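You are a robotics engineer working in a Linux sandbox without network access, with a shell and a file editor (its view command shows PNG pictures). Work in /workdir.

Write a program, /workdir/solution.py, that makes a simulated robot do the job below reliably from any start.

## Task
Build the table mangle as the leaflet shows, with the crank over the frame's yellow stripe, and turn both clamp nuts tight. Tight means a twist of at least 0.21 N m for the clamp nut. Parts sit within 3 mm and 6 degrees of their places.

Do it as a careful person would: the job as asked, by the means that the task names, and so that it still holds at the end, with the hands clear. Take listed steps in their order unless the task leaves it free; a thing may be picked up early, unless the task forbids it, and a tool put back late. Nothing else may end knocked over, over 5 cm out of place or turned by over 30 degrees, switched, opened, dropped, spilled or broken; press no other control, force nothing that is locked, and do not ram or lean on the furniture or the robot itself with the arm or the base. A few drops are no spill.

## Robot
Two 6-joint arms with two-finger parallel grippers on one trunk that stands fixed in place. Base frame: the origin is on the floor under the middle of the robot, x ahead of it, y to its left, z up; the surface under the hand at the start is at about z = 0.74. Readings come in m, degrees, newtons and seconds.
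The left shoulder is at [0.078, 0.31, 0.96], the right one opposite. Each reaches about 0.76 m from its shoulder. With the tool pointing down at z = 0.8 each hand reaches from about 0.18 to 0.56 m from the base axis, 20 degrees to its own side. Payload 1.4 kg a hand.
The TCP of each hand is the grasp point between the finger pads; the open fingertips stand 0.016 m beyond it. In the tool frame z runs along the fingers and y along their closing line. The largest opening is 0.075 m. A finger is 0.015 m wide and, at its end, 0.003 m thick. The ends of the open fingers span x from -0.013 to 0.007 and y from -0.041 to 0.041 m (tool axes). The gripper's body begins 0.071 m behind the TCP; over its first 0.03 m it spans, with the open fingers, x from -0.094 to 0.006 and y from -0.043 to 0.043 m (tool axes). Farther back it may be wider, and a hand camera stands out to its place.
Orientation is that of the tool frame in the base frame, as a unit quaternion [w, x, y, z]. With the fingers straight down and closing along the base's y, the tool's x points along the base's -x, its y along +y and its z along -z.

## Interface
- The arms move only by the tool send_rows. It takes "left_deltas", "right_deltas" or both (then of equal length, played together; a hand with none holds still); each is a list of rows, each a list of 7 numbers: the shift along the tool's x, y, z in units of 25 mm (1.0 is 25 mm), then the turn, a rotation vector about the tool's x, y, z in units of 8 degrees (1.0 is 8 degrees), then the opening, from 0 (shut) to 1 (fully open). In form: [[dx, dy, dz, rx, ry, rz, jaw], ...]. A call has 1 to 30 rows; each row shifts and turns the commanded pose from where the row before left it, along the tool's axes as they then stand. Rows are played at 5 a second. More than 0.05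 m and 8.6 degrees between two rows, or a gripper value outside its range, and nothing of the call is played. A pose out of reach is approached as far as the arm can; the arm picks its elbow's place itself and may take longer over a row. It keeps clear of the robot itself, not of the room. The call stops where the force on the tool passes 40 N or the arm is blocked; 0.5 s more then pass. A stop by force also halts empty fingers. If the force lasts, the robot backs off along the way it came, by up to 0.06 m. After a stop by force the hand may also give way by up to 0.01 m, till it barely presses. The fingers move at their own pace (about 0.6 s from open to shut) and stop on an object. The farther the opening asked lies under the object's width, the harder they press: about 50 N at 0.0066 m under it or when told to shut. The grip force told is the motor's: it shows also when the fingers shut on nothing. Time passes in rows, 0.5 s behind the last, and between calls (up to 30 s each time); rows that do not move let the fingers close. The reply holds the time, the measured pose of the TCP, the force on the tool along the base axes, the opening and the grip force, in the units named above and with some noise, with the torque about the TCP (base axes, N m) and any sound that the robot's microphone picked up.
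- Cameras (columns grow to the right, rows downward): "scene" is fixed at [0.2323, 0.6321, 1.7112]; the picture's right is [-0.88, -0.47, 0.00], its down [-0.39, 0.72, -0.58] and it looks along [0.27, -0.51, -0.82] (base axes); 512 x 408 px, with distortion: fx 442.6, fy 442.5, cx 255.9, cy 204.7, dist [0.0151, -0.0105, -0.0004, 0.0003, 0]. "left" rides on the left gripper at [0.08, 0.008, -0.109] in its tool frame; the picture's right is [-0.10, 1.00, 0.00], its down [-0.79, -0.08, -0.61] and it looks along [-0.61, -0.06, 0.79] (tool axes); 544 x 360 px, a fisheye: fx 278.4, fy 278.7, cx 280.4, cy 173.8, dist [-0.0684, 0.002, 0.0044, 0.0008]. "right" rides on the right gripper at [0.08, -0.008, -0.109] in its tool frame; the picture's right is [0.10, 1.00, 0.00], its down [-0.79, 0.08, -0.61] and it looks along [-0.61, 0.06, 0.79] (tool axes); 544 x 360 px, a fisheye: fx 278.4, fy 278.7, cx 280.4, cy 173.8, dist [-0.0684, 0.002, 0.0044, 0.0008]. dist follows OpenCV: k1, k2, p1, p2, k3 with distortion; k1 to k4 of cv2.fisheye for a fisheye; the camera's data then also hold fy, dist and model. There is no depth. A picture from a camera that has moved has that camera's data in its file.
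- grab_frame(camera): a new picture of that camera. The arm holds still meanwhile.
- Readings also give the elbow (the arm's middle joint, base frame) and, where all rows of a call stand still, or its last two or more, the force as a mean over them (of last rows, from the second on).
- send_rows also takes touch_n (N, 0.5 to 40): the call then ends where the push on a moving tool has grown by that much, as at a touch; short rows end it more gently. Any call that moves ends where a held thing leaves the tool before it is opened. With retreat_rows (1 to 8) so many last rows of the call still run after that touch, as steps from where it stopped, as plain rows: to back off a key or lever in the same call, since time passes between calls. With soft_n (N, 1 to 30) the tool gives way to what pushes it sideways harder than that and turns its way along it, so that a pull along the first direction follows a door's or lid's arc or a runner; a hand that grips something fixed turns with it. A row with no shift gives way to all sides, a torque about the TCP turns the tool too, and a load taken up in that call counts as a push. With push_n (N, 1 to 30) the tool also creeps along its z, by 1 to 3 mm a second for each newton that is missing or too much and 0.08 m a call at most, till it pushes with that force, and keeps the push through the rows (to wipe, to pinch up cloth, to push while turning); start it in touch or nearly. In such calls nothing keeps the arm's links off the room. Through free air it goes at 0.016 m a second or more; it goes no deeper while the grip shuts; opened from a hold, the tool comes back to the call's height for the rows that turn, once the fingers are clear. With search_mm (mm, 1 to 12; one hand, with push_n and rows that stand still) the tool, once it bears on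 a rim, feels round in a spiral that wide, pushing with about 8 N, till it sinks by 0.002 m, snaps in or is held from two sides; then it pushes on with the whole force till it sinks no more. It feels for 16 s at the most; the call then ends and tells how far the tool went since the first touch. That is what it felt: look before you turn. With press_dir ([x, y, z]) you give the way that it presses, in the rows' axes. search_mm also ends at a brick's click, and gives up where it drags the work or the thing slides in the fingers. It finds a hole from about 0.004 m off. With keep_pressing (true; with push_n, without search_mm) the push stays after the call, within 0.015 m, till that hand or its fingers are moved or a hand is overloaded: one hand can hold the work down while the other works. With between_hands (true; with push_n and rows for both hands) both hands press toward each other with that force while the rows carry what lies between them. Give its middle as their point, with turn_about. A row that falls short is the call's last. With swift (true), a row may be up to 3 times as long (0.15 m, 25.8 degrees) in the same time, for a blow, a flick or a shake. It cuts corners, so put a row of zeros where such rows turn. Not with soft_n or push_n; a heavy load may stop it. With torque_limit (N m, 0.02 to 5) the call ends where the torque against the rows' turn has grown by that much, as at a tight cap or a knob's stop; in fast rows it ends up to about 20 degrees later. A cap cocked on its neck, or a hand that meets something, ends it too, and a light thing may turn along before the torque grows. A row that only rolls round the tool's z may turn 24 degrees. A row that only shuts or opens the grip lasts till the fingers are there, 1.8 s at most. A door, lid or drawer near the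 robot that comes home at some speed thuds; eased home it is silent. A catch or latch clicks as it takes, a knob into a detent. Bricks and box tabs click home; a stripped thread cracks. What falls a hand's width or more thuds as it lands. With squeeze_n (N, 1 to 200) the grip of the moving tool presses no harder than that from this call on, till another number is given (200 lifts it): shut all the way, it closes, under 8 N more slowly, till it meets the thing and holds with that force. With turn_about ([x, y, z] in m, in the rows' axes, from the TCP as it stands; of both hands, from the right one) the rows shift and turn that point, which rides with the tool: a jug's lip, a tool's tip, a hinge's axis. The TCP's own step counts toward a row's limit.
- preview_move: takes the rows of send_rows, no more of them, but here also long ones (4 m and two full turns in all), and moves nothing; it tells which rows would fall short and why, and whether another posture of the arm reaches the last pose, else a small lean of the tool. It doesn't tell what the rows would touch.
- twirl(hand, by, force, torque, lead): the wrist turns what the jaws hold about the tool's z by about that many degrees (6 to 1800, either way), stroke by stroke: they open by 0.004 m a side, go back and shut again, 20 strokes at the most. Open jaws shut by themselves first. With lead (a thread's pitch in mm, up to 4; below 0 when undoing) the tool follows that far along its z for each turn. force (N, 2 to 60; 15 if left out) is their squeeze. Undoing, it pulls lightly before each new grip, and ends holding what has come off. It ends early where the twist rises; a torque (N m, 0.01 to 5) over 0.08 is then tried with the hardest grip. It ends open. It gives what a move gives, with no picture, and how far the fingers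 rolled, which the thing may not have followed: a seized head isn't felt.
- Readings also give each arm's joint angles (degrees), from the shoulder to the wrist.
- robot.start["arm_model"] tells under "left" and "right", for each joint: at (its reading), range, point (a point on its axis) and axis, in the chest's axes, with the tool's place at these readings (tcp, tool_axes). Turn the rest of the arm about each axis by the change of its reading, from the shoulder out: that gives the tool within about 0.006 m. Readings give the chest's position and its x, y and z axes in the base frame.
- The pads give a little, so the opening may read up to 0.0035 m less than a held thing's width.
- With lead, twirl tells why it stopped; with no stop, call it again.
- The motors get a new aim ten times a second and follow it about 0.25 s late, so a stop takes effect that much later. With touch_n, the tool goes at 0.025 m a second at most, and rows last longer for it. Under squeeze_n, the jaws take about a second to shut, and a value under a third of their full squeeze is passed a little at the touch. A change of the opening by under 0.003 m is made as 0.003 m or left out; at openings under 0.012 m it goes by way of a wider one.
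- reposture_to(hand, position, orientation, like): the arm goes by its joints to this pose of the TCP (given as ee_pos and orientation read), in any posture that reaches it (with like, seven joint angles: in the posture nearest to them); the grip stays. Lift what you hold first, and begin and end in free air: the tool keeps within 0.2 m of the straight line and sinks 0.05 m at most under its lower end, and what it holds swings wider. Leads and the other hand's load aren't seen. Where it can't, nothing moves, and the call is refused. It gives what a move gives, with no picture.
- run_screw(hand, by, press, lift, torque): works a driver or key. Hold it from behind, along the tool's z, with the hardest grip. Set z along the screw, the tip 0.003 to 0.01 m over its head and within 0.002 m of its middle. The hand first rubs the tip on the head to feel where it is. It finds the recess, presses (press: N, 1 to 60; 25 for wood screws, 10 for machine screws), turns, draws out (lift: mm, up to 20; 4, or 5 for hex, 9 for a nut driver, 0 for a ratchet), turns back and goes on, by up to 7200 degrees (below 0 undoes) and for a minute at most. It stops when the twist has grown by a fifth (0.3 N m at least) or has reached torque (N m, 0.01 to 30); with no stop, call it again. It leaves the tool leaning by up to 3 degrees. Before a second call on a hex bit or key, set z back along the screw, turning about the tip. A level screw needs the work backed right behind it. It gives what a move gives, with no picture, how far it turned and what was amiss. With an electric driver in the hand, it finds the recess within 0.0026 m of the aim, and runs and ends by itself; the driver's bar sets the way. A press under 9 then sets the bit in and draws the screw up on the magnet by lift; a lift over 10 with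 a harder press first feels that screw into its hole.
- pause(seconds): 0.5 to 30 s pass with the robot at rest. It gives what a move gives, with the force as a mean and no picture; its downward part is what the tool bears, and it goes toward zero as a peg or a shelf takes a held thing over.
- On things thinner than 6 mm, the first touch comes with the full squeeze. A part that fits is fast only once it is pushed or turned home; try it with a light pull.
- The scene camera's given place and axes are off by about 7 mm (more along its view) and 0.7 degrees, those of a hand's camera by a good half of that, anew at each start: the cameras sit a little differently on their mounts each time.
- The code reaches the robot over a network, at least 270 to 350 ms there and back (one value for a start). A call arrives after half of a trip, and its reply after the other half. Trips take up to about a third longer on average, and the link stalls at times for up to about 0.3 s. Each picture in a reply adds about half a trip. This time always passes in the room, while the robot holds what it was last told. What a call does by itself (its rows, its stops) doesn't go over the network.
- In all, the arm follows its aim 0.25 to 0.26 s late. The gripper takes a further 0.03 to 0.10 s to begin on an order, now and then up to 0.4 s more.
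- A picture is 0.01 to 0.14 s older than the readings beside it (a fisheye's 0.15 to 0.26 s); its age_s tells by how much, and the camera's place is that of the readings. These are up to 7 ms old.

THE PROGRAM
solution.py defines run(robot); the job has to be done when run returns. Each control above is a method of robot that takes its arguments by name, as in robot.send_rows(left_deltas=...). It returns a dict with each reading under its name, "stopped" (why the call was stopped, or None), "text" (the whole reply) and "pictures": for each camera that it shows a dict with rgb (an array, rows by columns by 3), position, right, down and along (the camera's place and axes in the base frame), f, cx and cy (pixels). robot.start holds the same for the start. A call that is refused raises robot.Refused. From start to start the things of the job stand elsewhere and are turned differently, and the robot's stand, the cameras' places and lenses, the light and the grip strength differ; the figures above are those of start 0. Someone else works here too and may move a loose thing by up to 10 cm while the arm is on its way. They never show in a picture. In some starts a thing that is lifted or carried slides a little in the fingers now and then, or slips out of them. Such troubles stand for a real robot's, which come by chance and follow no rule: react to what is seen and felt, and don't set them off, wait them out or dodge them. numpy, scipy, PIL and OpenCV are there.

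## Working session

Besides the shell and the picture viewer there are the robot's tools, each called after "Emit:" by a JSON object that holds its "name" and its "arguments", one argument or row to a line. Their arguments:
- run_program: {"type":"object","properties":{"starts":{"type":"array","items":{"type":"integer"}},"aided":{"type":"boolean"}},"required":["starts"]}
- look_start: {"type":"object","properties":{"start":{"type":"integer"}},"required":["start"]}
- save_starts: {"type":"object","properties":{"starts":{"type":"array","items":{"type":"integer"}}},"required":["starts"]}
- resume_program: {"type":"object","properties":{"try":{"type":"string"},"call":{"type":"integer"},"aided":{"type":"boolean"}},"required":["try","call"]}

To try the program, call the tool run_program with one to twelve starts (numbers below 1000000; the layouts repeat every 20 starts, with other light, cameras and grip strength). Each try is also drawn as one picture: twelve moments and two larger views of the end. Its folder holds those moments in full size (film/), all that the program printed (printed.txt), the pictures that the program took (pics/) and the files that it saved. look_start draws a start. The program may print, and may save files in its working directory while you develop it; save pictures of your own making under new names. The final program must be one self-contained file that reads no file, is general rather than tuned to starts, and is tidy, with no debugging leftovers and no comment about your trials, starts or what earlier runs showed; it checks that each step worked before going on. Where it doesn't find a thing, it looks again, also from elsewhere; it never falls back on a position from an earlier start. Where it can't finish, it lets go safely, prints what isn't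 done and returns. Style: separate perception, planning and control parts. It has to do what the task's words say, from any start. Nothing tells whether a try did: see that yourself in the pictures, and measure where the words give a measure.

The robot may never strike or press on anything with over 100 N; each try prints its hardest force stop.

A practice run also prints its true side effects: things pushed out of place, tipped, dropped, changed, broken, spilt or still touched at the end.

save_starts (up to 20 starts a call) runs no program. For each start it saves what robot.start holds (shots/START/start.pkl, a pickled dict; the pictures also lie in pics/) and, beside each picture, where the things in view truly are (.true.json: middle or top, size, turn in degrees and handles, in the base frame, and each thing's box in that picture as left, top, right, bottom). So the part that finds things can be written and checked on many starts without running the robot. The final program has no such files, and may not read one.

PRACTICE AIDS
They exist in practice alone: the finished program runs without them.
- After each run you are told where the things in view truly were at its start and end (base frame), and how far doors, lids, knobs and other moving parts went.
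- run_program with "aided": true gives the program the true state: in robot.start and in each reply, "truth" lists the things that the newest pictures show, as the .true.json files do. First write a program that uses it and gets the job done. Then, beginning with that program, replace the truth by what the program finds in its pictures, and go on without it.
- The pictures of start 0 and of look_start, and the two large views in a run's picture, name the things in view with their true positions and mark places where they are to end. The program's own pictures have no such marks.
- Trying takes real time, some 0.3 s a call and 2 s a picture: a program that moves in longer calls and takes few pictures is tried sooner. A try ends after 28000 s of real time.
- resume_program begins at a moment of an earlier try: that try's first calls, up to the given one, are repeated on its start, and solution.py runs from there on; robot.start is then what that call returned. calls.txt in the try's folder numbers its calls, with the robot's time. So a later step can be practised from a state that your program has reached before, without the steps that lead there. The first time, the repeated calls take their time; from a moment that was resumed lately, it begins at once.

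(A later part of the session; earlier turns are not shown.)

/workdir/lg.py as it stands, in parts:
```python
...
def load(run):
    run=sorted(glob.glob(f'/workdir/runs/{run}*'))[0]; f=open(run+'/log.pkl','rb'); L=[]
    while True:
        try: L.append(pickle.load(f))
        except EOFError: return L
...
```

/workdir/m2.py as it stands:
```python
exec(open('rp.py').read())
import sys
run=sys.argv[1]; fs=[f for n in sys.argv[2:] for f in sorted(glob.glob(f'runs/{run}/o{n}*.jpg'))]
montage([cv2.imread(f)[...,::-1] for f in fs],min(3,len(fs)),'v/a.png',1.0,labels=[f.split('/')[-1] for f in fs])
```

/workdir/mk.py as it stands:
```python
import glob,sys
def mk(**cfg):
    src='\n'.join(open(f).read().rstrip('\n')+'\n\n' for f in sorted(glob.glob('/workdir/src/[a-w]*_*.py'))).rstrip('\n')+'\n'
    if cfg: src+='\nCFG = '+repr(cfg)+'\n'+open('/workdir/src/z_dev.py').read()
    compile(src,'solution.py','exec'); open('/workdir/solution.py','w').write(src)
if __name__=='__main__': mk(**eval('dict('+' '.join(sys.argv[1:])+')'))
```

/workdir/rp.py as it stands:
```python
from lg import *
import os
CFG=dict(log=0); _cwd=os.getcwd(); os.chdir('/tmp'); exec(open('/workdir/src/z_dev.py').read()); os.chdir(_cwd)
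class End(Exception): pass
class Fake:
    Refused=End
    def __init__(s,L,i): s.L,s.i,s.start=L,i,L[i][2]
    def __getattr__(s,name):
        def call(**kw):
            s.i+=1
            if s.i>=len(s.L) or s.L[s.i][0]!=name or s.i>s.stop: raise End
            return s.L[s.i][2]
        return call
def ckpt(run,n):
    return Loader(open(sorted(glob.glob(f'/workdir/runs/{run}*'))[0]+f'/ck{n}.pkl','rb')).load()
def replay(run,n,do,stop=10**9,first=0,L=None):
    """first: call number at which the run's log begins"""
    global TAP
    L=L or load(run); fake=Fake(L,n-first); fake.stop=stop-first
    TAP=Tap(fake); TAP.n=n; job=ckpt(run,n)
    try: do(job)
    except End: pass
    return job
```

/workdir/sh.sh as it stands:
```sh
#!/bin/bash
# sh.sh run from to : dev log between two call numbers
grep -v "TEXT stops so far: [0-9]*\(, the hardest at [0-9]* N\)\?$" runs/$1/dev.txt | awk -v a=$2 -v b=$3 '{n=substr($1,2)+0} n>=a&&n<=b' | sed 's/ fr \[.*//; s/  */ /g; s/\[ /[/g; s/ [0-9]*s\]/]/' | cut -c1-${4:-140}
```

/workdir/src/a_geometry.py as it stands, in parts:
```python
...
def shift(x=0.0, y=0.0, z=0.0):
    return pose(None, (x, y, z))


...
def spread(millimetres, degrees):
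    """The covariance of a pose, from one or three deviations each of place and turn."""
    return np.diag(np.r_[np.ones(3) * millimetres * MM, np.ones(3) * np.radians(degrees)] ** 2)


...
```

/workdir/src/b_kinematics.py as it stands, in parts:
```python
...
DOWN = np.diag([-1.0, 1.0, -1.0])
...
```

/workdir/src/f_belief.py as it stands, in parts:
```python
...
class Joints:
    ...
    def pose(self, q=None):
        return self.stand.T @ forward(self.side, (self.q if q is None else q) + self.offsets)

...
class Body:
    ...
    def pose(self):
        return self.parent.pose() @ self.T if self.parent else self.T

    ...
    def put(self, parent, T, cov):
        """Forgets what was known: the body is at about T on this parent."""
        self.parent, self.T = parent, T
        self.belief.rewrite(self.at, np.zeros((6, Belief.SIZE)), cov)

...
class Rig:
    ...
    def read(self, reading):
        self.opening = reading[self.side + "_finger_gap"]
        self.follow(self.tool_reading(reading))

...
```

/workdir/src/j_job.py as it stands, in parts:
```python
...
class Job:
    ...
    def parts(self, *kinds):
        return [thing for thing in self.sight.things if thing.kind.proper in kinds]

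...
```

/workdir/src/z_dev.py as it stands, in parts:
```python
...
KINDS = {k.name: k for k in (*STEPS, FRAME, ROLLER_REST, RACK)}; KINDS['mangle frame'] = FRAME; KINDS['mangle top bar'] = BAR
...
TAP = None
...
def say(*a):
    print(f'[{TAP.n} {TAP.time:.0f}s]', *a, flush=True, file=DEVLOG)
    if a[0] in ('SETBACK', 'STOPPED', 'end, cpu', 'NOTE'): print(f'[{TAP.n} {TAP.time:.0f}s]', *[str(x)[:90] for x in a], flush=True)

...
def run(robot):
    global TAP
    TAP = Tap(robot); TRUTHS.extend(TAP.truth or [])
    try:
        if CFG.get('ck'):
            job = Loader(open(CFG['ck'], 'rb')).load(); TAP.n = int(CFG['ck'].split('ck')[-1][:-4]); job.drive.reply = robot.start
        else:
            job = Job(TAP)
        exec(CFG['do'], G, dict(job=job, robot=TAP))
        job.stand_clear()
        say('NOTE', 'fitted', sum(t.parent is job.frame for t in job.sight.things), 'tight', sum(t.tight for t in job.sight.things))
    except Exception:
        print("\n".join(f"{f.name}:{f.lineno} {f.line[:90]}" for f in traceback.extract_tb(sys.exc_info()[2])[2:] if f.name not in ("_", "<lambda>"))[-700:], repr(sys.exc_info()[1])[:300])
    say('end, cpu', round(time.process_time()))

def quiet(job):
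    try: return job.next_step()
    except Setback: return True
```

```bash
cd /workdir; cat mkck.py; cat s13.py; cat src/i_control.py; sed -n 70,84p runs/040_start52/calls.txt | cut -c1-150
```

```text
"""mkck.py run ck: replays with the run's own code up to the first Setback and saves a checkpoint there"""
import sys,os
RUN=sys.argv[1]; src=open('/workdir/s9.py').read()
exec(src[:src.index('orig_spot=')])
n=int(sys.argv[2]); TAP=Tap(Fake(n)); TAP.n=n; job=Loader(open(f'{d}/ck{n}.pkl','rb')).load()
if any('===== fit_part' in l and int(l.split()[0][1:])<=n for l in open(d+'/dev.txt')): job.frame_placed=True
try:
    while job.next_step(): pass
except Setback as e:
    job.drive.reply={k:v for k,v in job.drive.reply.items() if k!='pictures'}
    Saver(open(f'{d}/ck{TAP.n}.pkl','wb')).dump(job); print('saved',TAP.n)
# s13.py run ck first last name: stock from the pictures between two calls, with part `name` fallen
exec(open('/workdir/rp.py').read())
import sys,time
run,n,a,b,name=sys.argv[1],*map(int,sys.argv[2:5]),sys.argv[5]
L=load(run); fake=Fake(L,n); fake.stop=1e9; TAP=Tap(fake); job=ckpt(run,n); CFG['list']=name; QUIET[0]=True
def say(*a): print(*a)
for arm in job.arms: arm.read([r for nme,kw,r in L[:a+1] if nme=='send_rows'][-1])
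tr=[t for t in L[a][2]['truth'] if t['name']==name]
part=max(job.parts(KINDS[name]),key=lambda p:min(np.linalg.norm(p.pose()[:2,3]-t['centre'][:2]) for t in tr))
t=max(tr,key=lambda t:min(np.linalg.norm(p.pose()[:2,3]-t['centre'][:2]) for p in job.parts(KINDS[name]))); print(t['centre'],t['yaw'],t['tilt'])
part.lost=True; part.fell_from=pose(None,np.add(t['centre'],[.01,.02,.05])); pics=[]; TRUTHS.extend(L[a][2]['truth'])
for i in range(a,b+1):
    nme,kw,r=L[i]
    if nme=='send_rows':
        for arm in job.arms: arm.read(r)
    else: fake.i=i-1; pics.append(job.sight.look(job.arms[kw['camera']=='right']))
t0=time.time(); job.sight.take_stock(pics); print(time.time()-t0)
if not part.lost and part.kind is not part.kind.proper:
    job.carry=lambda p,tr:print('carry',nm(tr),mm(tr.site.T[:3,3]),tr.site.T[2,2]); t0=time.time(); job.set_upright(part); print(time.time()-t0)
# ======================================================================================
# Control: soft joints with friction, driven through rows
# ======================================================================================

STIFFNESS = np.array([75, 75, 75, 9.5, 9.5, 9.5])
DEAD_BAND = np.array([0.35, 0.55, 0.55, 0.4, 0.4, 0.4])
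DITHER = DEAD_BAND * [1, 1, -1, 1, -1, 1]
FULL_OPENING = 0.075


class Setback(Exception):
    """Something didn't go as planned; the step is tried again from what is known now."""


class Arm(Rig):
    """An arm with the joint angles that it was last ordered to, and what it holds."""

    def __init__(self, belief, side, reading):
        super().__init__(belief, side, reading)
        self.order, self.jaw = self.joints.q.copy(), self.opening
        self.held = self.hold = None

    def order_for(self, q, force=(0, 0, 0), bearing=1.0):
        """The order under which the arm stands at q, bears its load and exerts the force."""
        H = forward(self.side, q)
        torque = joint_twists(self.side, q, H[:3, 3])[:3].T @ force
        if self.held:
            middle = (H @ self.held.T)[:3, 3]
            torque += joint_twists(self.side, q, middle)[2] * self.held.kind.weight * bearing
        return q + np.degrees(torque / STIFFNESS)

    def holds(self):
        return abs(self.opening - self.held.kind.width) < 6 * MM

    def aim(self, H):
        q = self.joints_for(H)
        if joint_room(q) < 0.5:
            raise Setback("a pose is out of reach")
        return q

    def line(self, H, step, start=None):
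        """Joint angles along the straight line to a pose."""
        start = self.hand.pose() if start is None else start
        distance, angle = gap(start, H)
        shares = np.linspace(0, 1, int((distance + 4 * MM * angle) / step) + 2)[1:]
        return [self.aim(blend(start, H, share)) for share in shares]

    def rows(self, orders):
        poses = [forward(self.side, q) for q in (self.order, *orders)]
        steps = [inv(a) @ b for a, b in zip(poses, poses[1:])]
        return [[*map(float, np.r_[T[:3, 3] / 0.025, np.degrees(rotvec(T[:3, :3])) / 8,
                                   np.clip(self.jaw / FULL_OPENING, 0, 1)])] for T in steps]

    def off_trunk(self, orders):
        return [q for q in orders if off_trunk(self, q, self.opening, 0.01) > 2 * MM] or orders


def in_steps(orders):
    """The arms' orders, with more between those that are too far apart for one row."""
    fine = {arm: [] for arm in orders}
    for goals in zip(*orders.values()):
        steps = [(arm, (fine[arm] or [arm.order])[-1], goal) for arm, goal in zip(orders, goals)]
        size = max(np.divide(gap(forward(arm.side, a), forward(arm.side, b)), (0.044, 7.8)).max() for arm, a, b in steps)
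        for arm, a, b in steps:
            fine[arm] += list(np.linspace(a, b, int(size) + 2)[1:])
    return fine


def paced(side, path):
    """Joint angles, one for each row, that start and end a path gently."""
    fine = np.vstack([np.linspace(a, b, 12, endpoint=False) for a, b in zip(path, path[1:])] + [path[-1]])
    poses = [forward(side, q) for q in fine]
    rows = np.cumsum([0] + [max(*np.divide(gap(a, b), (0.03, 5.5)), 1e-6) for a, b in zip(poses, poses[1:])])
    time = np.linspace(0, 1, int(rows[-1]) + 3)[1:]
    along = rows[-1] * (time - 0.35 * np.sin(2 * np.pi * time) / (2 * np.pi))
    return list(np.array([np.interp(along, rows, angles) for angles in fine.T]).T)


def dithered(orders, size=1.5):
    """A fine tremble keeps the joints from sticking."""
    return [q + DITHER * a * (-1) ** n for n, (q, a) in enumerate(zip(orders, np.ones(len(orders)) * size))]


def fading(q, rows=14, size=2.6):
    return dithered([q] * rows, np.linspace(size, 0.8, rows)) + [q]


class Drive:
    """Sends orders to the arms and keeps their readings."""

    def __init__(self, robot, arms):
        self.robot, self.arms, self.reply = robot, arms, robot.start

    def play(self, orders, **options):
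        """Plays lists of orders of equal length, one for each moving arm. Returns why it stopped."""
        orders = in_steps({arm: arm.off_trunk(qs) if len(orders) == 1 else qs for arm, qs in orders.items()})
        for first in range(0, len(next(iter(orders.values()))), 30):
            batch = {arm: qs[first:first + 30] for arm, qs in orders.items()}
            rows = {arm.side + "_deltas": arm.rows(qs) for arm, qs in batch.items()}
            try:
                self.reply = self.robot.send_rows(**rows, **options)
            except self.robot.Refused as refusal:
                raise Setback(f"a move was refused: {refusal}") from refusal
            for arm in self.arms:
                arm.read(self.reply)
            stopped = self.reply["stopped"] or ("out of reach" in self.reply["text"] and "out of reach")
            for arm, qs in batch.items():
                arm.order = arm.joints.q.copy() if stopped else qs[-1]
            if stopped:
                return stopped
        return None

    def bear(self, arm, orders):
        """Plays orders that nothing should stop."""
        stopped = self.play({arm: orders})
        if stopped:
            raise Setback(f"the {arm.side} arm was stopped: {stopped}")

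    def move(self, arm, qs, settle=False):
        """Moves through free air. Where the arm comes to rest also shows what its order truly is."""
        orders = [arm.order_for(q) for q in qs]
        self.bear(arm, orders + (fading(orders[-1]) if settle else []))
        lead = arm.order - arm.order_for(arm.joints.q)
        arm.order = arm.order - (0.75 * lead if settle else lead - np.clip(lead, -1.5 * DEAD_BAND, 1.5 * DEAD_BAND))

    def follow(self, arm, path, settle=False):
        """Goes along a path, and steadies the arm before a narrow end of it."""
        qs = dithered(path.out, 1.0) + paced(arm.side, path.across)
        if path.spare < 0.012:
            self.move(arm, qs, settle=True)
            qs = []
        self.move(arm, qs + dithered(path.into, 1.0), settle)

    def align(self, arm, H, points, tolerance):
        """Brings the tool to H, till these points of it lie within the tolerance of their places.

        Returns whether it had to move."""
        def miss():
            return np.linalg.norm((apply(arm.hand.pose(), points) - apply(H, points)) * [1, 1, 0.4], axis=1).max()

        for moves in range(2):
            if miss() < tolerance * (1 + 0.15 * moves):
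                return moves > 0
            self.move(arm, arm.line(H, 0.008), settle=True)
        if miss() > 7 * MM:
            raise Setback(f"something holds the {arm.side} hand up")
        return True

    def twist(self, arm):
        """The torque with which the hand turns clockwise, seen from above."""
        return self.reply[arm.side + "_wrist_torque"][2]

    def set_jaws(self, openings, **options):
        for arm, opening in openings.items():
            arm.jaw = opening
        self.play({arm: [arm.order] * 3 for arm in openings}, **options)

    def relax(self, *arms):
        """Takes the strain off arms that grip something which stands by itself."""
        self.play({arm: list(np.linspace(arm.order, arm.order_for(arm.joints.q, bearing=0), 6)[1:]) for arm in arms})


70 199.4 s grab_frame
71 205.4 s send_rows
72 205.8 s grab_frame
73 211.7 s send_rows
74 213.8 s send_rows
75 215.4 s send_rows
76 215.8 s grab_frame
77 221.8 s send_rows
78 223.7 s send_rows
79 225.3 s send_rows
80 228.4 s send_rows
81 231.7 s send_rows
82 232.1 s grab_frame
83 235.4 s send_rows
84 235.7 s grab_frame
```

```bash
cd /workdir; cat src/g2_sight.py; sed -n 60,160p src/d_shapes.py
```

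```text
# ======================================================================================
# Perception: keeping track of the things
# ======================================================================================

SUPPORTS = {RACK: (BOARD,), ROLLER_REST: (CRANK_ROLLER, PRESSURE_ROLLER)}
BULKY = (FRAME, BAR, PAN, PRESSURE_ROLLER, CRANK_ROLLER)
SEARCH_ORDER = (*BULKY, SPRING, NUT, BOARD, BLOCK, *SUPPORTS)
SURE, PLAUSIBLE = 0.85, 0.45
Trial = collections.namedtuple("Trial", "rating kind T cov")


class Sight:
    """Takes pictures and keeps the belief about the arms and the things up to date."""

    def __init__(self, robot, belief, rigs):
        self.robot, self.belief, self.rigs = robot, belief, rigs
        self.things = [Thing(belief, kind) for kind in SEARCH_ORDER for _ in kind.seats or [None]]
        self.frame, self.frame_misses = self.things[0], 0
        self.ground = Ground(np.ones(Ground.CELLS, bool), np.zeros(Ground.CELLS, bool))

    def missing(self):
        """The things of the job whose place isn't known."""
        return [thing for thing in self.things if thing.lost and thing.kind not in SUPPORTS]

    def look(self, rig, fingers=False):
        picture = Picture(self.robot.grab_frame(camera=rig.side)["pictures"][rig.side])
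        picture.rig, picture.reading = rig, picture.T @ inv(rig.mount)
        picture.hands = {each: (each.shape, each.joints.q) for each in self.rigs}
        return self.place(picture, fingers)

    def place(self, picture, fingers=False):
        """Works out where a hand's picture was taken from, by the frame where that is in view."""
        rig, hand = picture.rig, picture.hands[picture.rig][0]
        rig.follow(picture.reading)
        if fingers:
            fit = Fit(picture, hand, inv(rig.camera.T), rig.hand.doubt(rig.camera), [])
            if fit.score > 0.45:
                self.belief.learn(rig.camera, rig.hand, fit)
        picture.own = [(hand, inv(rig.camera.T))]
        if not self.frame.lost:
            score = self.spot(picture, self.frame, lying(FRAME, self.frame.T, 10, 4))
            if score is not None:
                self.frame_misses = 0 if score > 0.3 else self.frame_misses + 1
        picture.T = rig.camera.pose()
        return picture

    def others(self, picture, thing):
        """What else the picture shows, with poses in its camera."""
        C = inv(picture.rig.camera.pose())
        hands = [(shape, C @ rig.tool_at(q)) for rig, (shape, q) in picture.hands.items() if rig is not picture.rig]
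        return picture.own + hands + [(other.kind.shape, C @ other.pose())
                                      for other in self.things if other is not thing and not other.lost]

    def spot(self, picture, thing, wider=None):
        """Fits a thing where it is believed to be, and learns from that. If the view is good but the fit
        is not, the thing may have shifted by the covariance `wider`.

        Returns the score, or 0 if the thing isn't there, or None if the picture can't tell."""
        camera, others = picture.rig.camera, self.others(picture, thing)
        T, doubt = thing.seen_from(camera)[0], thing.doubt(camera)
        fit = Fit(picture, thing.kind.shape, T, doubt, others)
        least, plenty = (50, 200) if thing is self.frame else (12, 12)
        good_view = np.sum(Outline(picture, thing.kind.shape, T, others).scale < 4) >= plenty
        if wider is not None and good_view and (fit.score < 0.55 or fit.surprise > 3.5):
            shifted = Fit(picture, thing.kind.shape, T, doubt + wider, others)
            needed = max(0.38, fit.score + 0.1 - 0.03 * max(fit.surprise - 1, 0))
            needed = 0.2 + (needed - 0.2) * max(1, min(fit.count / max(shifted.count, 1), 1.5))
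            if shifted.count >= plenty and shifted.score > needed and shifted.surprise < 4:
                thing.loosen(wider)
                fit = shifted
        seen = fit.count >= least and fit.surprise < 5.5 and fit.score > (0.25 if fit.surprise < 3 else 0.35)
        if seen:
            self.belief.learn(camera, thing, fit)
            return fit.score
        return 0 if good_view and (fit.score < 0.18 or thing is self.frame) else None

    def try_out(self, thing, trial, views):
        """Puts a thing as the trial has it and fits it in the views that show it best. Returns how well that goes."""
        probes = apply(trial.T, trial.kind.shape.probes)[None]
        thing.kind = trial.kind
        thing.put(None, trial.T, trial.cov)
        ratings = []
        for view in sorted(views, key=lambda view: -view.look_up(probes, by_depth=True)[1].sum())[:4]:
            picture = view.picture
            picture.rig.follow(picture.reading)
            score = self.spot(picture, thing) or 0
            ratings.append(score and score + 0.5 * view.agreement(
                thing.kind, thing.seen_from(picture.rig.camera)[0], self.others(picture, thing)))
            if ratings == [0, 0]:
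                break
        return np.mean(ratings)

    def cover_known(self, views):
        for view in views:
            view.picture.rig.follow(view.picture.reading)
            view.cover([body for body in self.others(view.picture, None)
                        if all(body[0] is not kind.shape for kind in SUPPORTS)])

    def rate(self, thing, views, trial):
        """A likely pose as it is after fitting, with a better rating."""
        with self.belief.on_trial():
            rating = 0.3 * trial.rating + self.try_out(thing, trial, views)
            rating -= 0.25 * sum(kind is trial.kind and gap(thing.T, T)[0] < 0.03 for kind, T in thing.not_at)
            return trial._replace(rating=rating, T=pose(thing.T[:3, :3], (*thing.T[:2, 3], trial.T[2, 3])))

    def scope(self, kind):
        """The cells and yaws at which to seek a kind. A support lies square under what it bears."""
        known = [thing for thing in self.things if not thing.lost]
        allowed = Ground.distances(self.ground.table if kind in BULKY else self.ground.bare) > 0.02
        if kind not in SUPPORTS:
            allowed &= ~Ground.footprint([thing.body for thing in known if thing.kind.small])
            return allowed, np.arange(0, 180, 180 if kind.spin == 2 else 15 if kind.small else 2 if kind is BOARD else 4)
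        borne = [upright(thing.kind, thing.pose()) for thing in known if thing.kind in SUPPORTS[kind]]
        strips = [np.all(np.abs(apply(inv(T), Ground.places(0))[..., :2]) < (0.012, kind.shape.high[1] - 0.02), -1)
                  for T in borne]
        return allowed & np.any(strips, 0), np.array([heading(T) for T in borne] or [0])

    def guesses(self, kind, views, rank, count):
        """First guesses for a kind that lies level at one of its perches."""
        perch, slack = kind.perches[rank]
        places = likely_places(views, kind, perch * MM, self.ground.table, *self.scope(kind), count)
        return [Trial(rating - rank / 3, kind, T, somewhere_near(kind, slack))
                for rating, place in places if rating > 0.6 * places[0][0] for T in ways_to_lie(kind, place)]

    def candidates(self, thing, views):
        """Trials for a thing anywhere on the table, the best first."""
        kind, trials, guesses = thing.kind.proper, [], []
        for rank in range(len(kind.perches)):
            trials += [self.rate(thing, views, guess) for guess in self.guesses(kind, views, rank, 2 if kind is FRAME else 4)]
            best = max((trial.rating for trial in trials), default=0)
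            if best > SURE:
                break
        if thing.fell_from is not None:
            known = [other.body for other in self.things if not other.lost]
            guesses += [Trial(0.5, kind, T, in_own_axes(kind, np.eye(3), spread(4, np.array([7, 3, 3]))))
                        for T in fallen_poses(views, kind, thing.fell_from, known, 8)]
        if thing.fell_from is not None or best < 0.7:
            guesses += [guess for lie in kind.lies[1:] for guess in self.guesses(lie, views, 0, 2)]
        return sorted(trials + [self.rate(thing, views, guess) for guess in guesses], key=lambda trial: -trial.rating)

    def find(self, thing, views):
        """Searches the whole table for a thing. Returns the poses that call for a closer look."""
        self.cover_known(views)
        trials = self.candidates(thing, views)
        if not trials:
            return []
        best = trials[0]
        if best.rating > PLAUSIBLE:
            thing.lost = not self.try_out(thing, best, views)
        rivals = [trial.T for trial in trials if trial.rating > best.rating - 0.2 and gap(best.T, trial.T)[0] > 0.06]
        settled = best.rating > SURE and not thing.lost and not (thing.kind.small and thing.fell_from is not None)
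        return [] if settled or best.rating < PLAUSIBLE / 2 else [best.T, *rivals[:1]]

    def take_stock(self, pictures):
        """Finds what is missing in the pictures of a survey, and maps the table.

        Returns the parts that are in doubt, each with the poses that it may have."""
        now = {rig: forward(rig.side, rig.joints.q) for rig in self.rigs}
        views, doubts = [View(picture) for picture in pictures], {}
        if self.frame.lost:
            self.find(self.frame, views)
            for picture in pictures + pictures:
                self.place(picture)
        if not self.frame.lost:
            for bulky in (True, False):
                self.chart(views)
                for thing in self.things:
                    if thing.lost and (thing.kind in BULKY) == bulky:
                        doubts[thing] = self.find(thing, views)
            self.chart(views)
        for rig, T in now.items():
            rig.follow(T)
        return {thing: poses for thing, poses in doubts.items() if poses and thing.kind not in SUPPORTS}

    def chart(self, views):
        self.cover_known(views)
        known = [thing.body for thing in self.things if not thing.lost]
        self.ground = map_ground(views, known, self.frame.T[0, 3] + 0.08)
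    solids = [Solid(body, "white"), rod(2, (17, 25.3, 27), (3.3, 3.3, 2), "white", sides=12)]
    flange = [(12.8, 3.6), (12.8, 17), (7.5, 17), (7.5, 7), (9.3, 3.6)]
    return Shape(solids + [plate((-17.2, 17.2), [(side * y, z) for y, z in flange], "white") for side in BOTH])


SHORT_STYLES = ((15, 0, 0), (30, 0, 0), (0, 0, 0), (45, 0, 0), (-15, 0, 0), (-30, 0, 0))
LEANING_STYLES = ((15, 0, -6), (0, 0, -5), (30, 0, -7), (-15, 0, -3), (45, 0, -7.5), (-30, 0, 0), (38, 0, -7.5), (-37, 0, 1))
LONG_STYLES = ((0, 3, 0), (10, 0, 0), (8, 18, 0), (20, 0, 0), (15, 32, 0), (30, 0, 0), (45, 0, 0), (45, -20, 0))


class Kind:
    """A sort of thing and how it is handled. The fingers close along its y.

    spin: the axis about which its turn doesn't matter; reversible: it may go in end for end;
    seats: where it belongs in the frame (mm); entry: the height at which it would catch;
    drop: how high over its seat it may be let go;
    ends: how far from its middle it has to fit; width, tip: its width between the fingers and the
    height of their tips; styles: the tool's tilts and shifts along x and z, the best first;
    level: the height of its origin over what it lies on; perches: how high that may be, give or take;
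    paint, mark: its main paint, and the one that tells best whether and which way it is there.

    Each way in which a part may lie after a fall is a kind of its own. Its `proper` kind lists them in
    `lies`, and has the pose `within` there.
    """

    def __init__(self, name, shape, spin=None, reversible=True, seats=(), seat_turn=0, entry=0, drop=3, ends=0,
                 width=0, tip=0, styles=SHORT_STYLES, squeeze=30, weight=0.0, level=0, perches=((0, 0.3),),
                 paint=None, mark=None):
        self.name, self.shape, self.spin, self.reversible = name, shape, spin, reversible
        self.seats = [pose(rz(seat_turn), np.array(seat) * MM) for seat in seats]
        self.entry, self.drop, self.ends = entry * MM, drop * MM, ends * MM
        self.width, self.tip, self.level = width * MM, tip * MM, level * MM
        self.styles, self.squeeze, self.weight = styles, squeeze, weight
        self.paint = PAINT.get(paint, shape.paints[0])
        self.mark = PAINT.get(mark, self.paint)
        self.small = shape.radius < 0.04
        self.perches = ((0, 0.3), (8, 4)) if self.small else perches
        self.proper, self.within, self.lies = self, np.eye(4), [self]

    def may_lie(self, angle, turn, width):
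        """Adds the lie in which the part is turned about z and then tipped over about y."""
        R = ry(angle) @ rz(turn)
        corners = self.shape.corners @ R.T
        within = pose(R, -np.r_[(corners.min(0) + corners.max(0))[:2] / 2, corners[:, 2].min()])
        shape = Shape([Solid(apply(within, solid.points) / MM, list(PAINTS)[solid.paint]) for solid in self.shape.solids])
        lie = Kind(self.name, shape, reversible=False, width=width, tip=shape.middle[2] / MM, styles=LEANING_STYLES,
                   squeeze=self.squeeze)
        lie.proper, lie.within = self, within
        self.lies.append(lie)


FRAME = Kind("frame", frame_shape(), reversible=False, perches=((0, 0.03),), mark="yellow")
PAN = Kind("drip pan",
           Shape([Solid([(a * x, b * y, z) for a, b in QUARTERS for x, y, z in ((92, 24.3, 0), (94, 26.3, 19.6))], "tin"),
                  box((-94.2, 94.2), (-26.5, 26.5), (19.7, 20), "rim"),
                  box((-91.6, 91.6), (-23.9, 23.9), (19.9, 20.05), "zinc")]),
           seats=[(0, 0, 12)], entry=17.5, ends=94, width=52, tip=9,
           styles=((0, -15, 0), (6, -8, 0), (-8, -11, 0), (15, 0, 0), (30, 0, 0), (45, 0, 0), (45, -30, 0),
                   (34, 62, 0), (42, 69, 0)),
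           squeeze=20, weight=1.0, paint="zinc")
CRANK_ROLLER = Kind("crank roller",
                    roller_shape("cream", rod(0, (119.8, 132.7), 4.3, "steel", sides=12),
                                 box((132.7, 139), (-7, 7), (-55, 5), "steel"),
                                 rod(0, (139, 182.5), 8.8, "handle", (0, -50.4), sides=12)),
                    spin=0, reversible=False, seats=[(0, 0, 80)], entry=180, ends=110, width=40, tip=-12,
                    styles=LONG_STYLES, squeeze=50, weight=3.0, level=20, perches=((4, 3),), mark="handle")
PRESSURE_ROLLER = Kind("pressure roller", roller_shape("grey"), spin=0, seats=[(0, 0, 120)], entry=180,
                       ends=110, width=40, tip=-12, styles=LONG_STYLES, squeeze=50, weight=3.0, level=20, perches=((4, 3),))
BLOCK = Kind("bearing block", block_shape(), seats=[(110, 0, 132), (-110, 0, 132)], seat_turn=90,
             entry=168, ends=15, width=26, tip=9)
SPRING = Kind("rubber spring", Shape([rod(2, (0, 17), 9, "red"), hole(4.5, 17), hole(4.5, 0)]), spin=2,
              seats=[(110, 0, 150), (-110, 0, 150)], entry=159, width=18, tip=6, squeeze=8)
BOARD = Kind("feed board",
             Shape([box((-122, 122), (-22, 22), (0.2, 8.8), "pine"), *(hole(3.8, 8.8, (end * 110, 0)) for end in BOTH)]),
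             seats=[(0, 56.5, 82), (0, -56.5, 82)], entry=93.5, drop=8.5, ends=110, width=44, tip=2,
             styles=[(tilt, slide, depth) for depth in (-4, 0)
                     for tilt, slide in ((20, 0), (10, 0), (30, 0), (30, -20), (45, 0), (0, 0), (45, -30))],
             squeeze=45, weight=0.5, perches=((14, 0.7), (4, 5)), mark="hole")
BAR = Kind("top bar",
           Shape([box((-125, 125), (-30, 30), (0, 7), "green"), box((-60, 60), (-6.8, 6.8), (7, 27.5), "green"),
                  *(hole(3.1, 7, (end * 110, end * 22)) for end in BOTH)]),
           seats=[(0, 0, 168)], entry=192, ends=110, width=14, tip=11,
           styles=LONG_STYLES, squeeze=50, weight=2.0, perches=((10, 6),))
NUT = Kind("clamp nut",
           Shape([rod(2, (0, 0.8, 14.1, 14.9), (13.1, 13.9, 13.9, 13.1), "black", sides=24),
                  rod(2, (14.8, 15), 4.8, "brass"), hole(2.9, 15)]),
           spin=2, seats=[(110, 22, 181.5), (-110, -22, 181.5)], entry=192, width=28.5, tip=3.5)
for part_kind, *way in ((BLOCK, 90, 90, 34), (BLOCK, 90, 0, 26), (BLOCK, 137, 90, 34), (BLOCK, 147, 0, 26),
                        (SPRING, 90, 0, 18), (NUT, 90, 0, 28.5)):
    part_kind.may_lie(*way)
NUT_HOME, NUT_PITCH = 175 * MM, 1 * MM
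ROLLER_REST = Kind("roller rest",
                   Shape([box((-82, 82), (-63, 63), (0, 6), "brown"),
                          *(box((a * 60, a * 76), (b * y, b * (y + 6)), (6, 28), "brown")
                            for a, b in QUARTERS for y in (8, 56))]))
RACK = Kind("ribbed board",
            Shape([box((-90, 90), (-115, 115), (0, 6), "brown"),
                   *(box((end * 66, end * 74), (-115, 115), (6, 14), "brown") for end in BOTH)]))
STEPS = (PAN, CRANK_ROLLER, PRESSURE_ROLLER, BLOCK, SPRING, BOARD, BAR, NUT)
```

```bash
cd /workdir; cat >> src/z_dev.py <<'EOF'

def after_slip(job, name, side, near, n):
    TAP.n = n
    for arm in job.arms: arm.read(TAP.start); arm.order = arm.joints.q.copy()
    arm = job.arms[side == 'right']; part = min(job.parts(KINDS[name]), key=lambda p: np.linalg.norm(p.pose()[:2, 3] - near))
    part.put(arm.hand, shift(z=.005) @ pose(DOWN), spread(2, 2)); arm.held = part; arm.jaw = 0.0
    say('NOTE', 'slipped', part.pose()[:3, 3] * 1e3)

def until(job, done, most=30):
    for _ in range(most):
        if done() or not quiet(job): break
EOF
python - <<'EOF'
exec(open('/workdir/rp.py').read())
L=load('040_start52')
for i in (72,76,82,97):
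    print(i,[(t['centre'],t['yaw'],t['tilt']) for t in L[i][2].get('truth',[]) if t['name']=='bearing block'])
EOF
```

```text
72 [([0.301, -0.074, 0.754], 180.0, 0), ([0.375, -0.14, 0.753], -24.0, 0)]
76 [([0.301, -0.074, 0.754], 180.0, 0), ([0.371, -0.142, 0.792], -24.0, 1)]
82 [([0.301, -0.074, 0.754], 180.0, 0), ([0.376, -0.574, 0.753], 91.0, 90)]
97 [([0.301, -0.074, 0.754], 180.0, 0), ([0.376, -0.574, 0.753], 91.0, 90)]
```

```bash
cd /workdir; python mk.py "ck='/workdir/runs/040_start52/ck70.pkl', do='after_slip(job, \"bearing block\", \"right\", (.375,-.14), 77); until(job, lambda: all(t.kind is t.kind.proper and not t.lost for t in job.loose()) and TAP.n > 80, 1) ; until(job, lambda: job.frame_placed, 4)'"; tail -3 solution.py | cut -c1-200; grep -n "^CFG" solution.py | cut -c1-300
```

```text
def until(job, done, most=30):
    for _ in range(most):
        if done() or not quiet(job): break
2668:CFG = {'ck': '/workdir/runs/040_start52/ck70.pkl', 'do': 'after_slip(job, "bearing block", "right", (.375,-.14), 77); until(job, lambda: all(t.kind is t.kind.proper and not t.lost for t in job.loose()) and TAP.n > 80, 1) ; until(job, lambda: job.frame_placed, 4)'}
```

Emit:
{"name": "resume_program", "arguments": {
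  "try": "040_start52",
  "call": 77,
  "aided": true
}}

```text
start 52: the program ran to its end; ended at 222 s after 0 calls; force stops 0; side effects: none; picture: runs/041_start52/film.png
truly, at the start (base frame, m): mangle frame middle [0.501, -0.086, 0.836], turned -94.0 degrees; crank roller middle [0.469, 0.122, 0.759], turned 0.0 degrees; pressure roller middle [0.436, 0.211, 0.766], turned 0.0 degrees; drip pan middle [0.394, 0.391, 0.75], turned 69.0 degrees; mangle top bar middle [0.523, -0.39, 0.768], turned -15.0 degrees; bearing block middle [0.277, -0.126, 0.753], turned 63.0 degrees; feed board middle [0.481, -0.544, 0.758], turned -15.0 degrees; rubber spring middle [0.37, -0.259, 0.748], turned -156.0 degrees; bearing block middle [0.375, -0.14, 0.753], turned -24.0 degrees; feed board middle [0.5, -0.472, 0.758], turned -15.0 degrees; rubber spring middle [0.334, -0.008, 0.748], turned -96.0 degrees; clamp nut middle [0.575, -0.288, 0.747], turned -72.0 degrees; clamp nut middle [0.371, -0.062, 0.747], turned -168.0 degrees; roller rest middle [0.436, 0.176, 0.754], turned -90.0 degrees; ribbed board middle [0.503, -0.462, 0.747], turned -105.0 degrees
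truly, at the end (base frame, m): mangle frame middle [0.501, -0.086, 0.836], turned -94.0 degrees; crank roller middle [0.469, 0.122, 0.759], turned 0.0 degrees; pressure roller middle [0.436, 0.211, 0.766], turned 0.0 degrees; drip pan middle [0.394, 0.391, 0.75], turned 69.0 degrees; mangle top bar middle [0.523, -0.39, 0.768], turned -15.0 degrees; bearing block middle [0.301, -0.074, 0.754], turned 180.0 degrees; feed board middle [0.481, -0.544, 0.758], turned -15.0 degrees; rubber spring middle [0.37, -0.259, 0.748], turned -156.0 degrees; bearing block middle [0.376, -0.575, 0.753], turned -89.0 degrees; feed board middle [0.5, -0.472, 0.758], turned -15.0 degrees; rubber spring middle [0.273, -0.028, 0.748], turned -111.0 degrees; clamp nut middle [0.575, -0.288, 0.747], turned -72.0 degrees; clamp nut middle [0.273, 0.025, 0.747], turned -123.0 degrees; ribbed board middle [0.503, -0.462, 0.747], turned -105.0 degrees; roller rest middle [0.436, 0.176, 0.754], turned -90.0 degrees
[77 222s] NOTE slipped [ 299.7 -547.7  807.4]
until:2916 if done() or not quiet(job): break NameError("name 'job' is not defined")
[77 222s] end, cpu 1
```

```bash
cd /workdir; sed -i "s/exec(CFG\['do'\], G, dict(job=job, robot=TAP))/G['job'] = job; exec(CFG['do'], G)/" src/z_dev.py; grep -n "exec(CFG" src/z_dev.py; python mk.py "ck='/workdir/runs/040_start52/ck70.pkl', do='after_slip(job, \"bearing block\", \"right\", (.375,-.14), 77); until(job, lambda: job.frame_placed, 4)'"
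```

```text
228:        G['job'] = job; exec(CFG['do'], G)
```

Emit:
{"name": "resume_program", "arguments": {
  "try": "040_start52",
  "call": 77,
  "aided": true
}}

```text
start 52: the program ran to its end; ended at 516 s after 95 calls; force stops 0; side effects: none; picture: runs/042_start52/film.png
truly, at the start (base frame, m): mangle frame middle [0.501, -0.086, 0.836], turned -94.0 degrees; crank roller middle [0.469, 0.122, 0.759], turned 0.0 degrees; pressure roller middle [0.436, 0.211, 0.766], turned 0.0 degrees; drip pan middle [0.394, 0.391, 0.75], turned 69.0 degrees; mangle top bar middle [0.523, -0.39, 0.768], turned -15.0 degrees; bearing block middle [0.277, -0.126, 0.753], turned 63.0 degrees; feed board middle [0.481, -0.544, 0.758], turned -15.0 degrees; rubber spring middle [0.37, -0.259, 0.748], turned -156.0 degrees; bearing block middle [0.375, -0.14, 0.753], turned -24.0 degrees; feed board middle [0.5, -0.472, 0.758], turned -15.0 degrees; rubber spring middle [0.334, -0.008, 0.748], turned -96.0 degrees; clamp nut middle [0.575, -0.288, 0.747], turned -72.0 degrees; clamp nut middle [0.371, -0.062, 0.747], turned -168.0 degrees; roller rest middle [0.436, 0.176, 0.754], turned -90.0 degrees; ribbed board middle [0.503, -0.462, 0.747], turned -105.0 degrees
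truly, at the end (base frame, m): mangle frame middle [0.436, -0.053, 0.836], turned -92.0 degrees; crank roller middle [0.469, 0.122, 0.759], turned 0.0 degrees; pressure roller middle [0.436, 0.211, 0.766], turned 0.0 degrees; drip pan middle [0.437, -0.053, 0.762], turned -92.0 degrees; mangle top bar middle [0.523, -0.39, 0.768], turned -15.0 degrees; bearing block middle [0.301, -0.074, 0.754], turned 180.0 degrees; feed board middle [0.481, -0.544, 0.758], turned -15.0 degrees; rubber spring middle [0.375, -0.324, 0.748], turned -156.0 degrees; bearing block middle [0.298, -0.55, 0.754], turned 46.0 degrees; feed board middle [0.5, -0.472, 0.758], turned -15.0 degrees; rubber spring middle [0.273, -0.028, 0.748], turned -111.0 degrees; clamp nut middle [0.575, -0.288, 0.747], turned -72.0 degrees; clamp nut middle [0.273, 0.025, 0.747], turned -123.0 degrees; ribbed board middle [0.503, -0.462, 0.747], turned -105.0 degrees; roller rest middle [0.436, 0.176, 0.754], turned -90.0 degrees
[77 222s] NOTE slipped [ 299.7 -547.7  807.4]
[97 261s] NOTE beari 0.74/0.70? lie1 4,-0,-90° BAD
[101 282s] NOTE beari 0.87/0.70? lie1 4,-0,-91° BAD
[172 515s] NOTE fitted 1 tight 0
[172 515s] end, cpu 51
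```

```bash
cd /workdir; ./sh.sh 042_start52 97 125 200; python m2.py 042_start52 10 11 >/dev/null; ls runs/042_start52/o1[01]*
```

```text
[97] stock beari 0.74/0.70? lie1 4,-0,-90° BAD
[97] NOTE beari 0.74/0.70? lie1 4,-0,-90° BAD
[97] close_ups bearing block
[97] turn_to right bearing block
[99] turn_to right bearing block
[101] stock beari 0.87/0.70? lie1 4,-0,-91° BAD
[101] NOTE beari 0.87/0.70? lie1 4,-0,-91° BAD
[101] ===== set_upright bearing block
[101] ===== carry bearing block right (30, 0, -7) cost 2.0
[101] take bearing block right (30, 0, -7) cost 2.0
[104] spot r bearing block True sc 0.39 n 110 su 2.1 / sc 0.39 n 112 su 0.6 err [1. -3.8 -0.1]
[106] jaws right 33.4 F 26.2
[108] spot r bearing block True sc 0.32 n 100 su 1.2 / sc 0.39 n 93 su 1.8 mo [1.1 -0.2 7. -1.3 2.4 1.6] err [0.2 -2.9 0.8]
[108] set_down right right (30, 0, -7) cost 2.0
[110] spot r bearing block True sc 0.56 n 100 su 1.0 err [-2.2 -1.7 1.3]
[111] lower [1. -0.3 1.7]
[111] let_go right
[113] jaws right 39.5 F 0.0
[115] spot r bearing block True sc 0.61 n 115 su 1.3 err [-0.3 -2.4 -0.4]
[115] ===== place_frame
[115] ===== pull
[119] spot l frame True sc 0.66 n 897 su 3.4 mo [-0.8 3.9 0.4 0.5 0.1 0.4] err [0.2 0.3 -0. ]
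[124] jaws left 13.9 F 55.9 right 14.1 F 56.2
[124] haul
runs/042_start52/o104_block.jpg
runs/042_start52/o108_block.jpg
runs/042_start52/o110_block.jpg
runs/042_start52/o115_block.jpg
runs/042_start52/o119_frame.jpg
```

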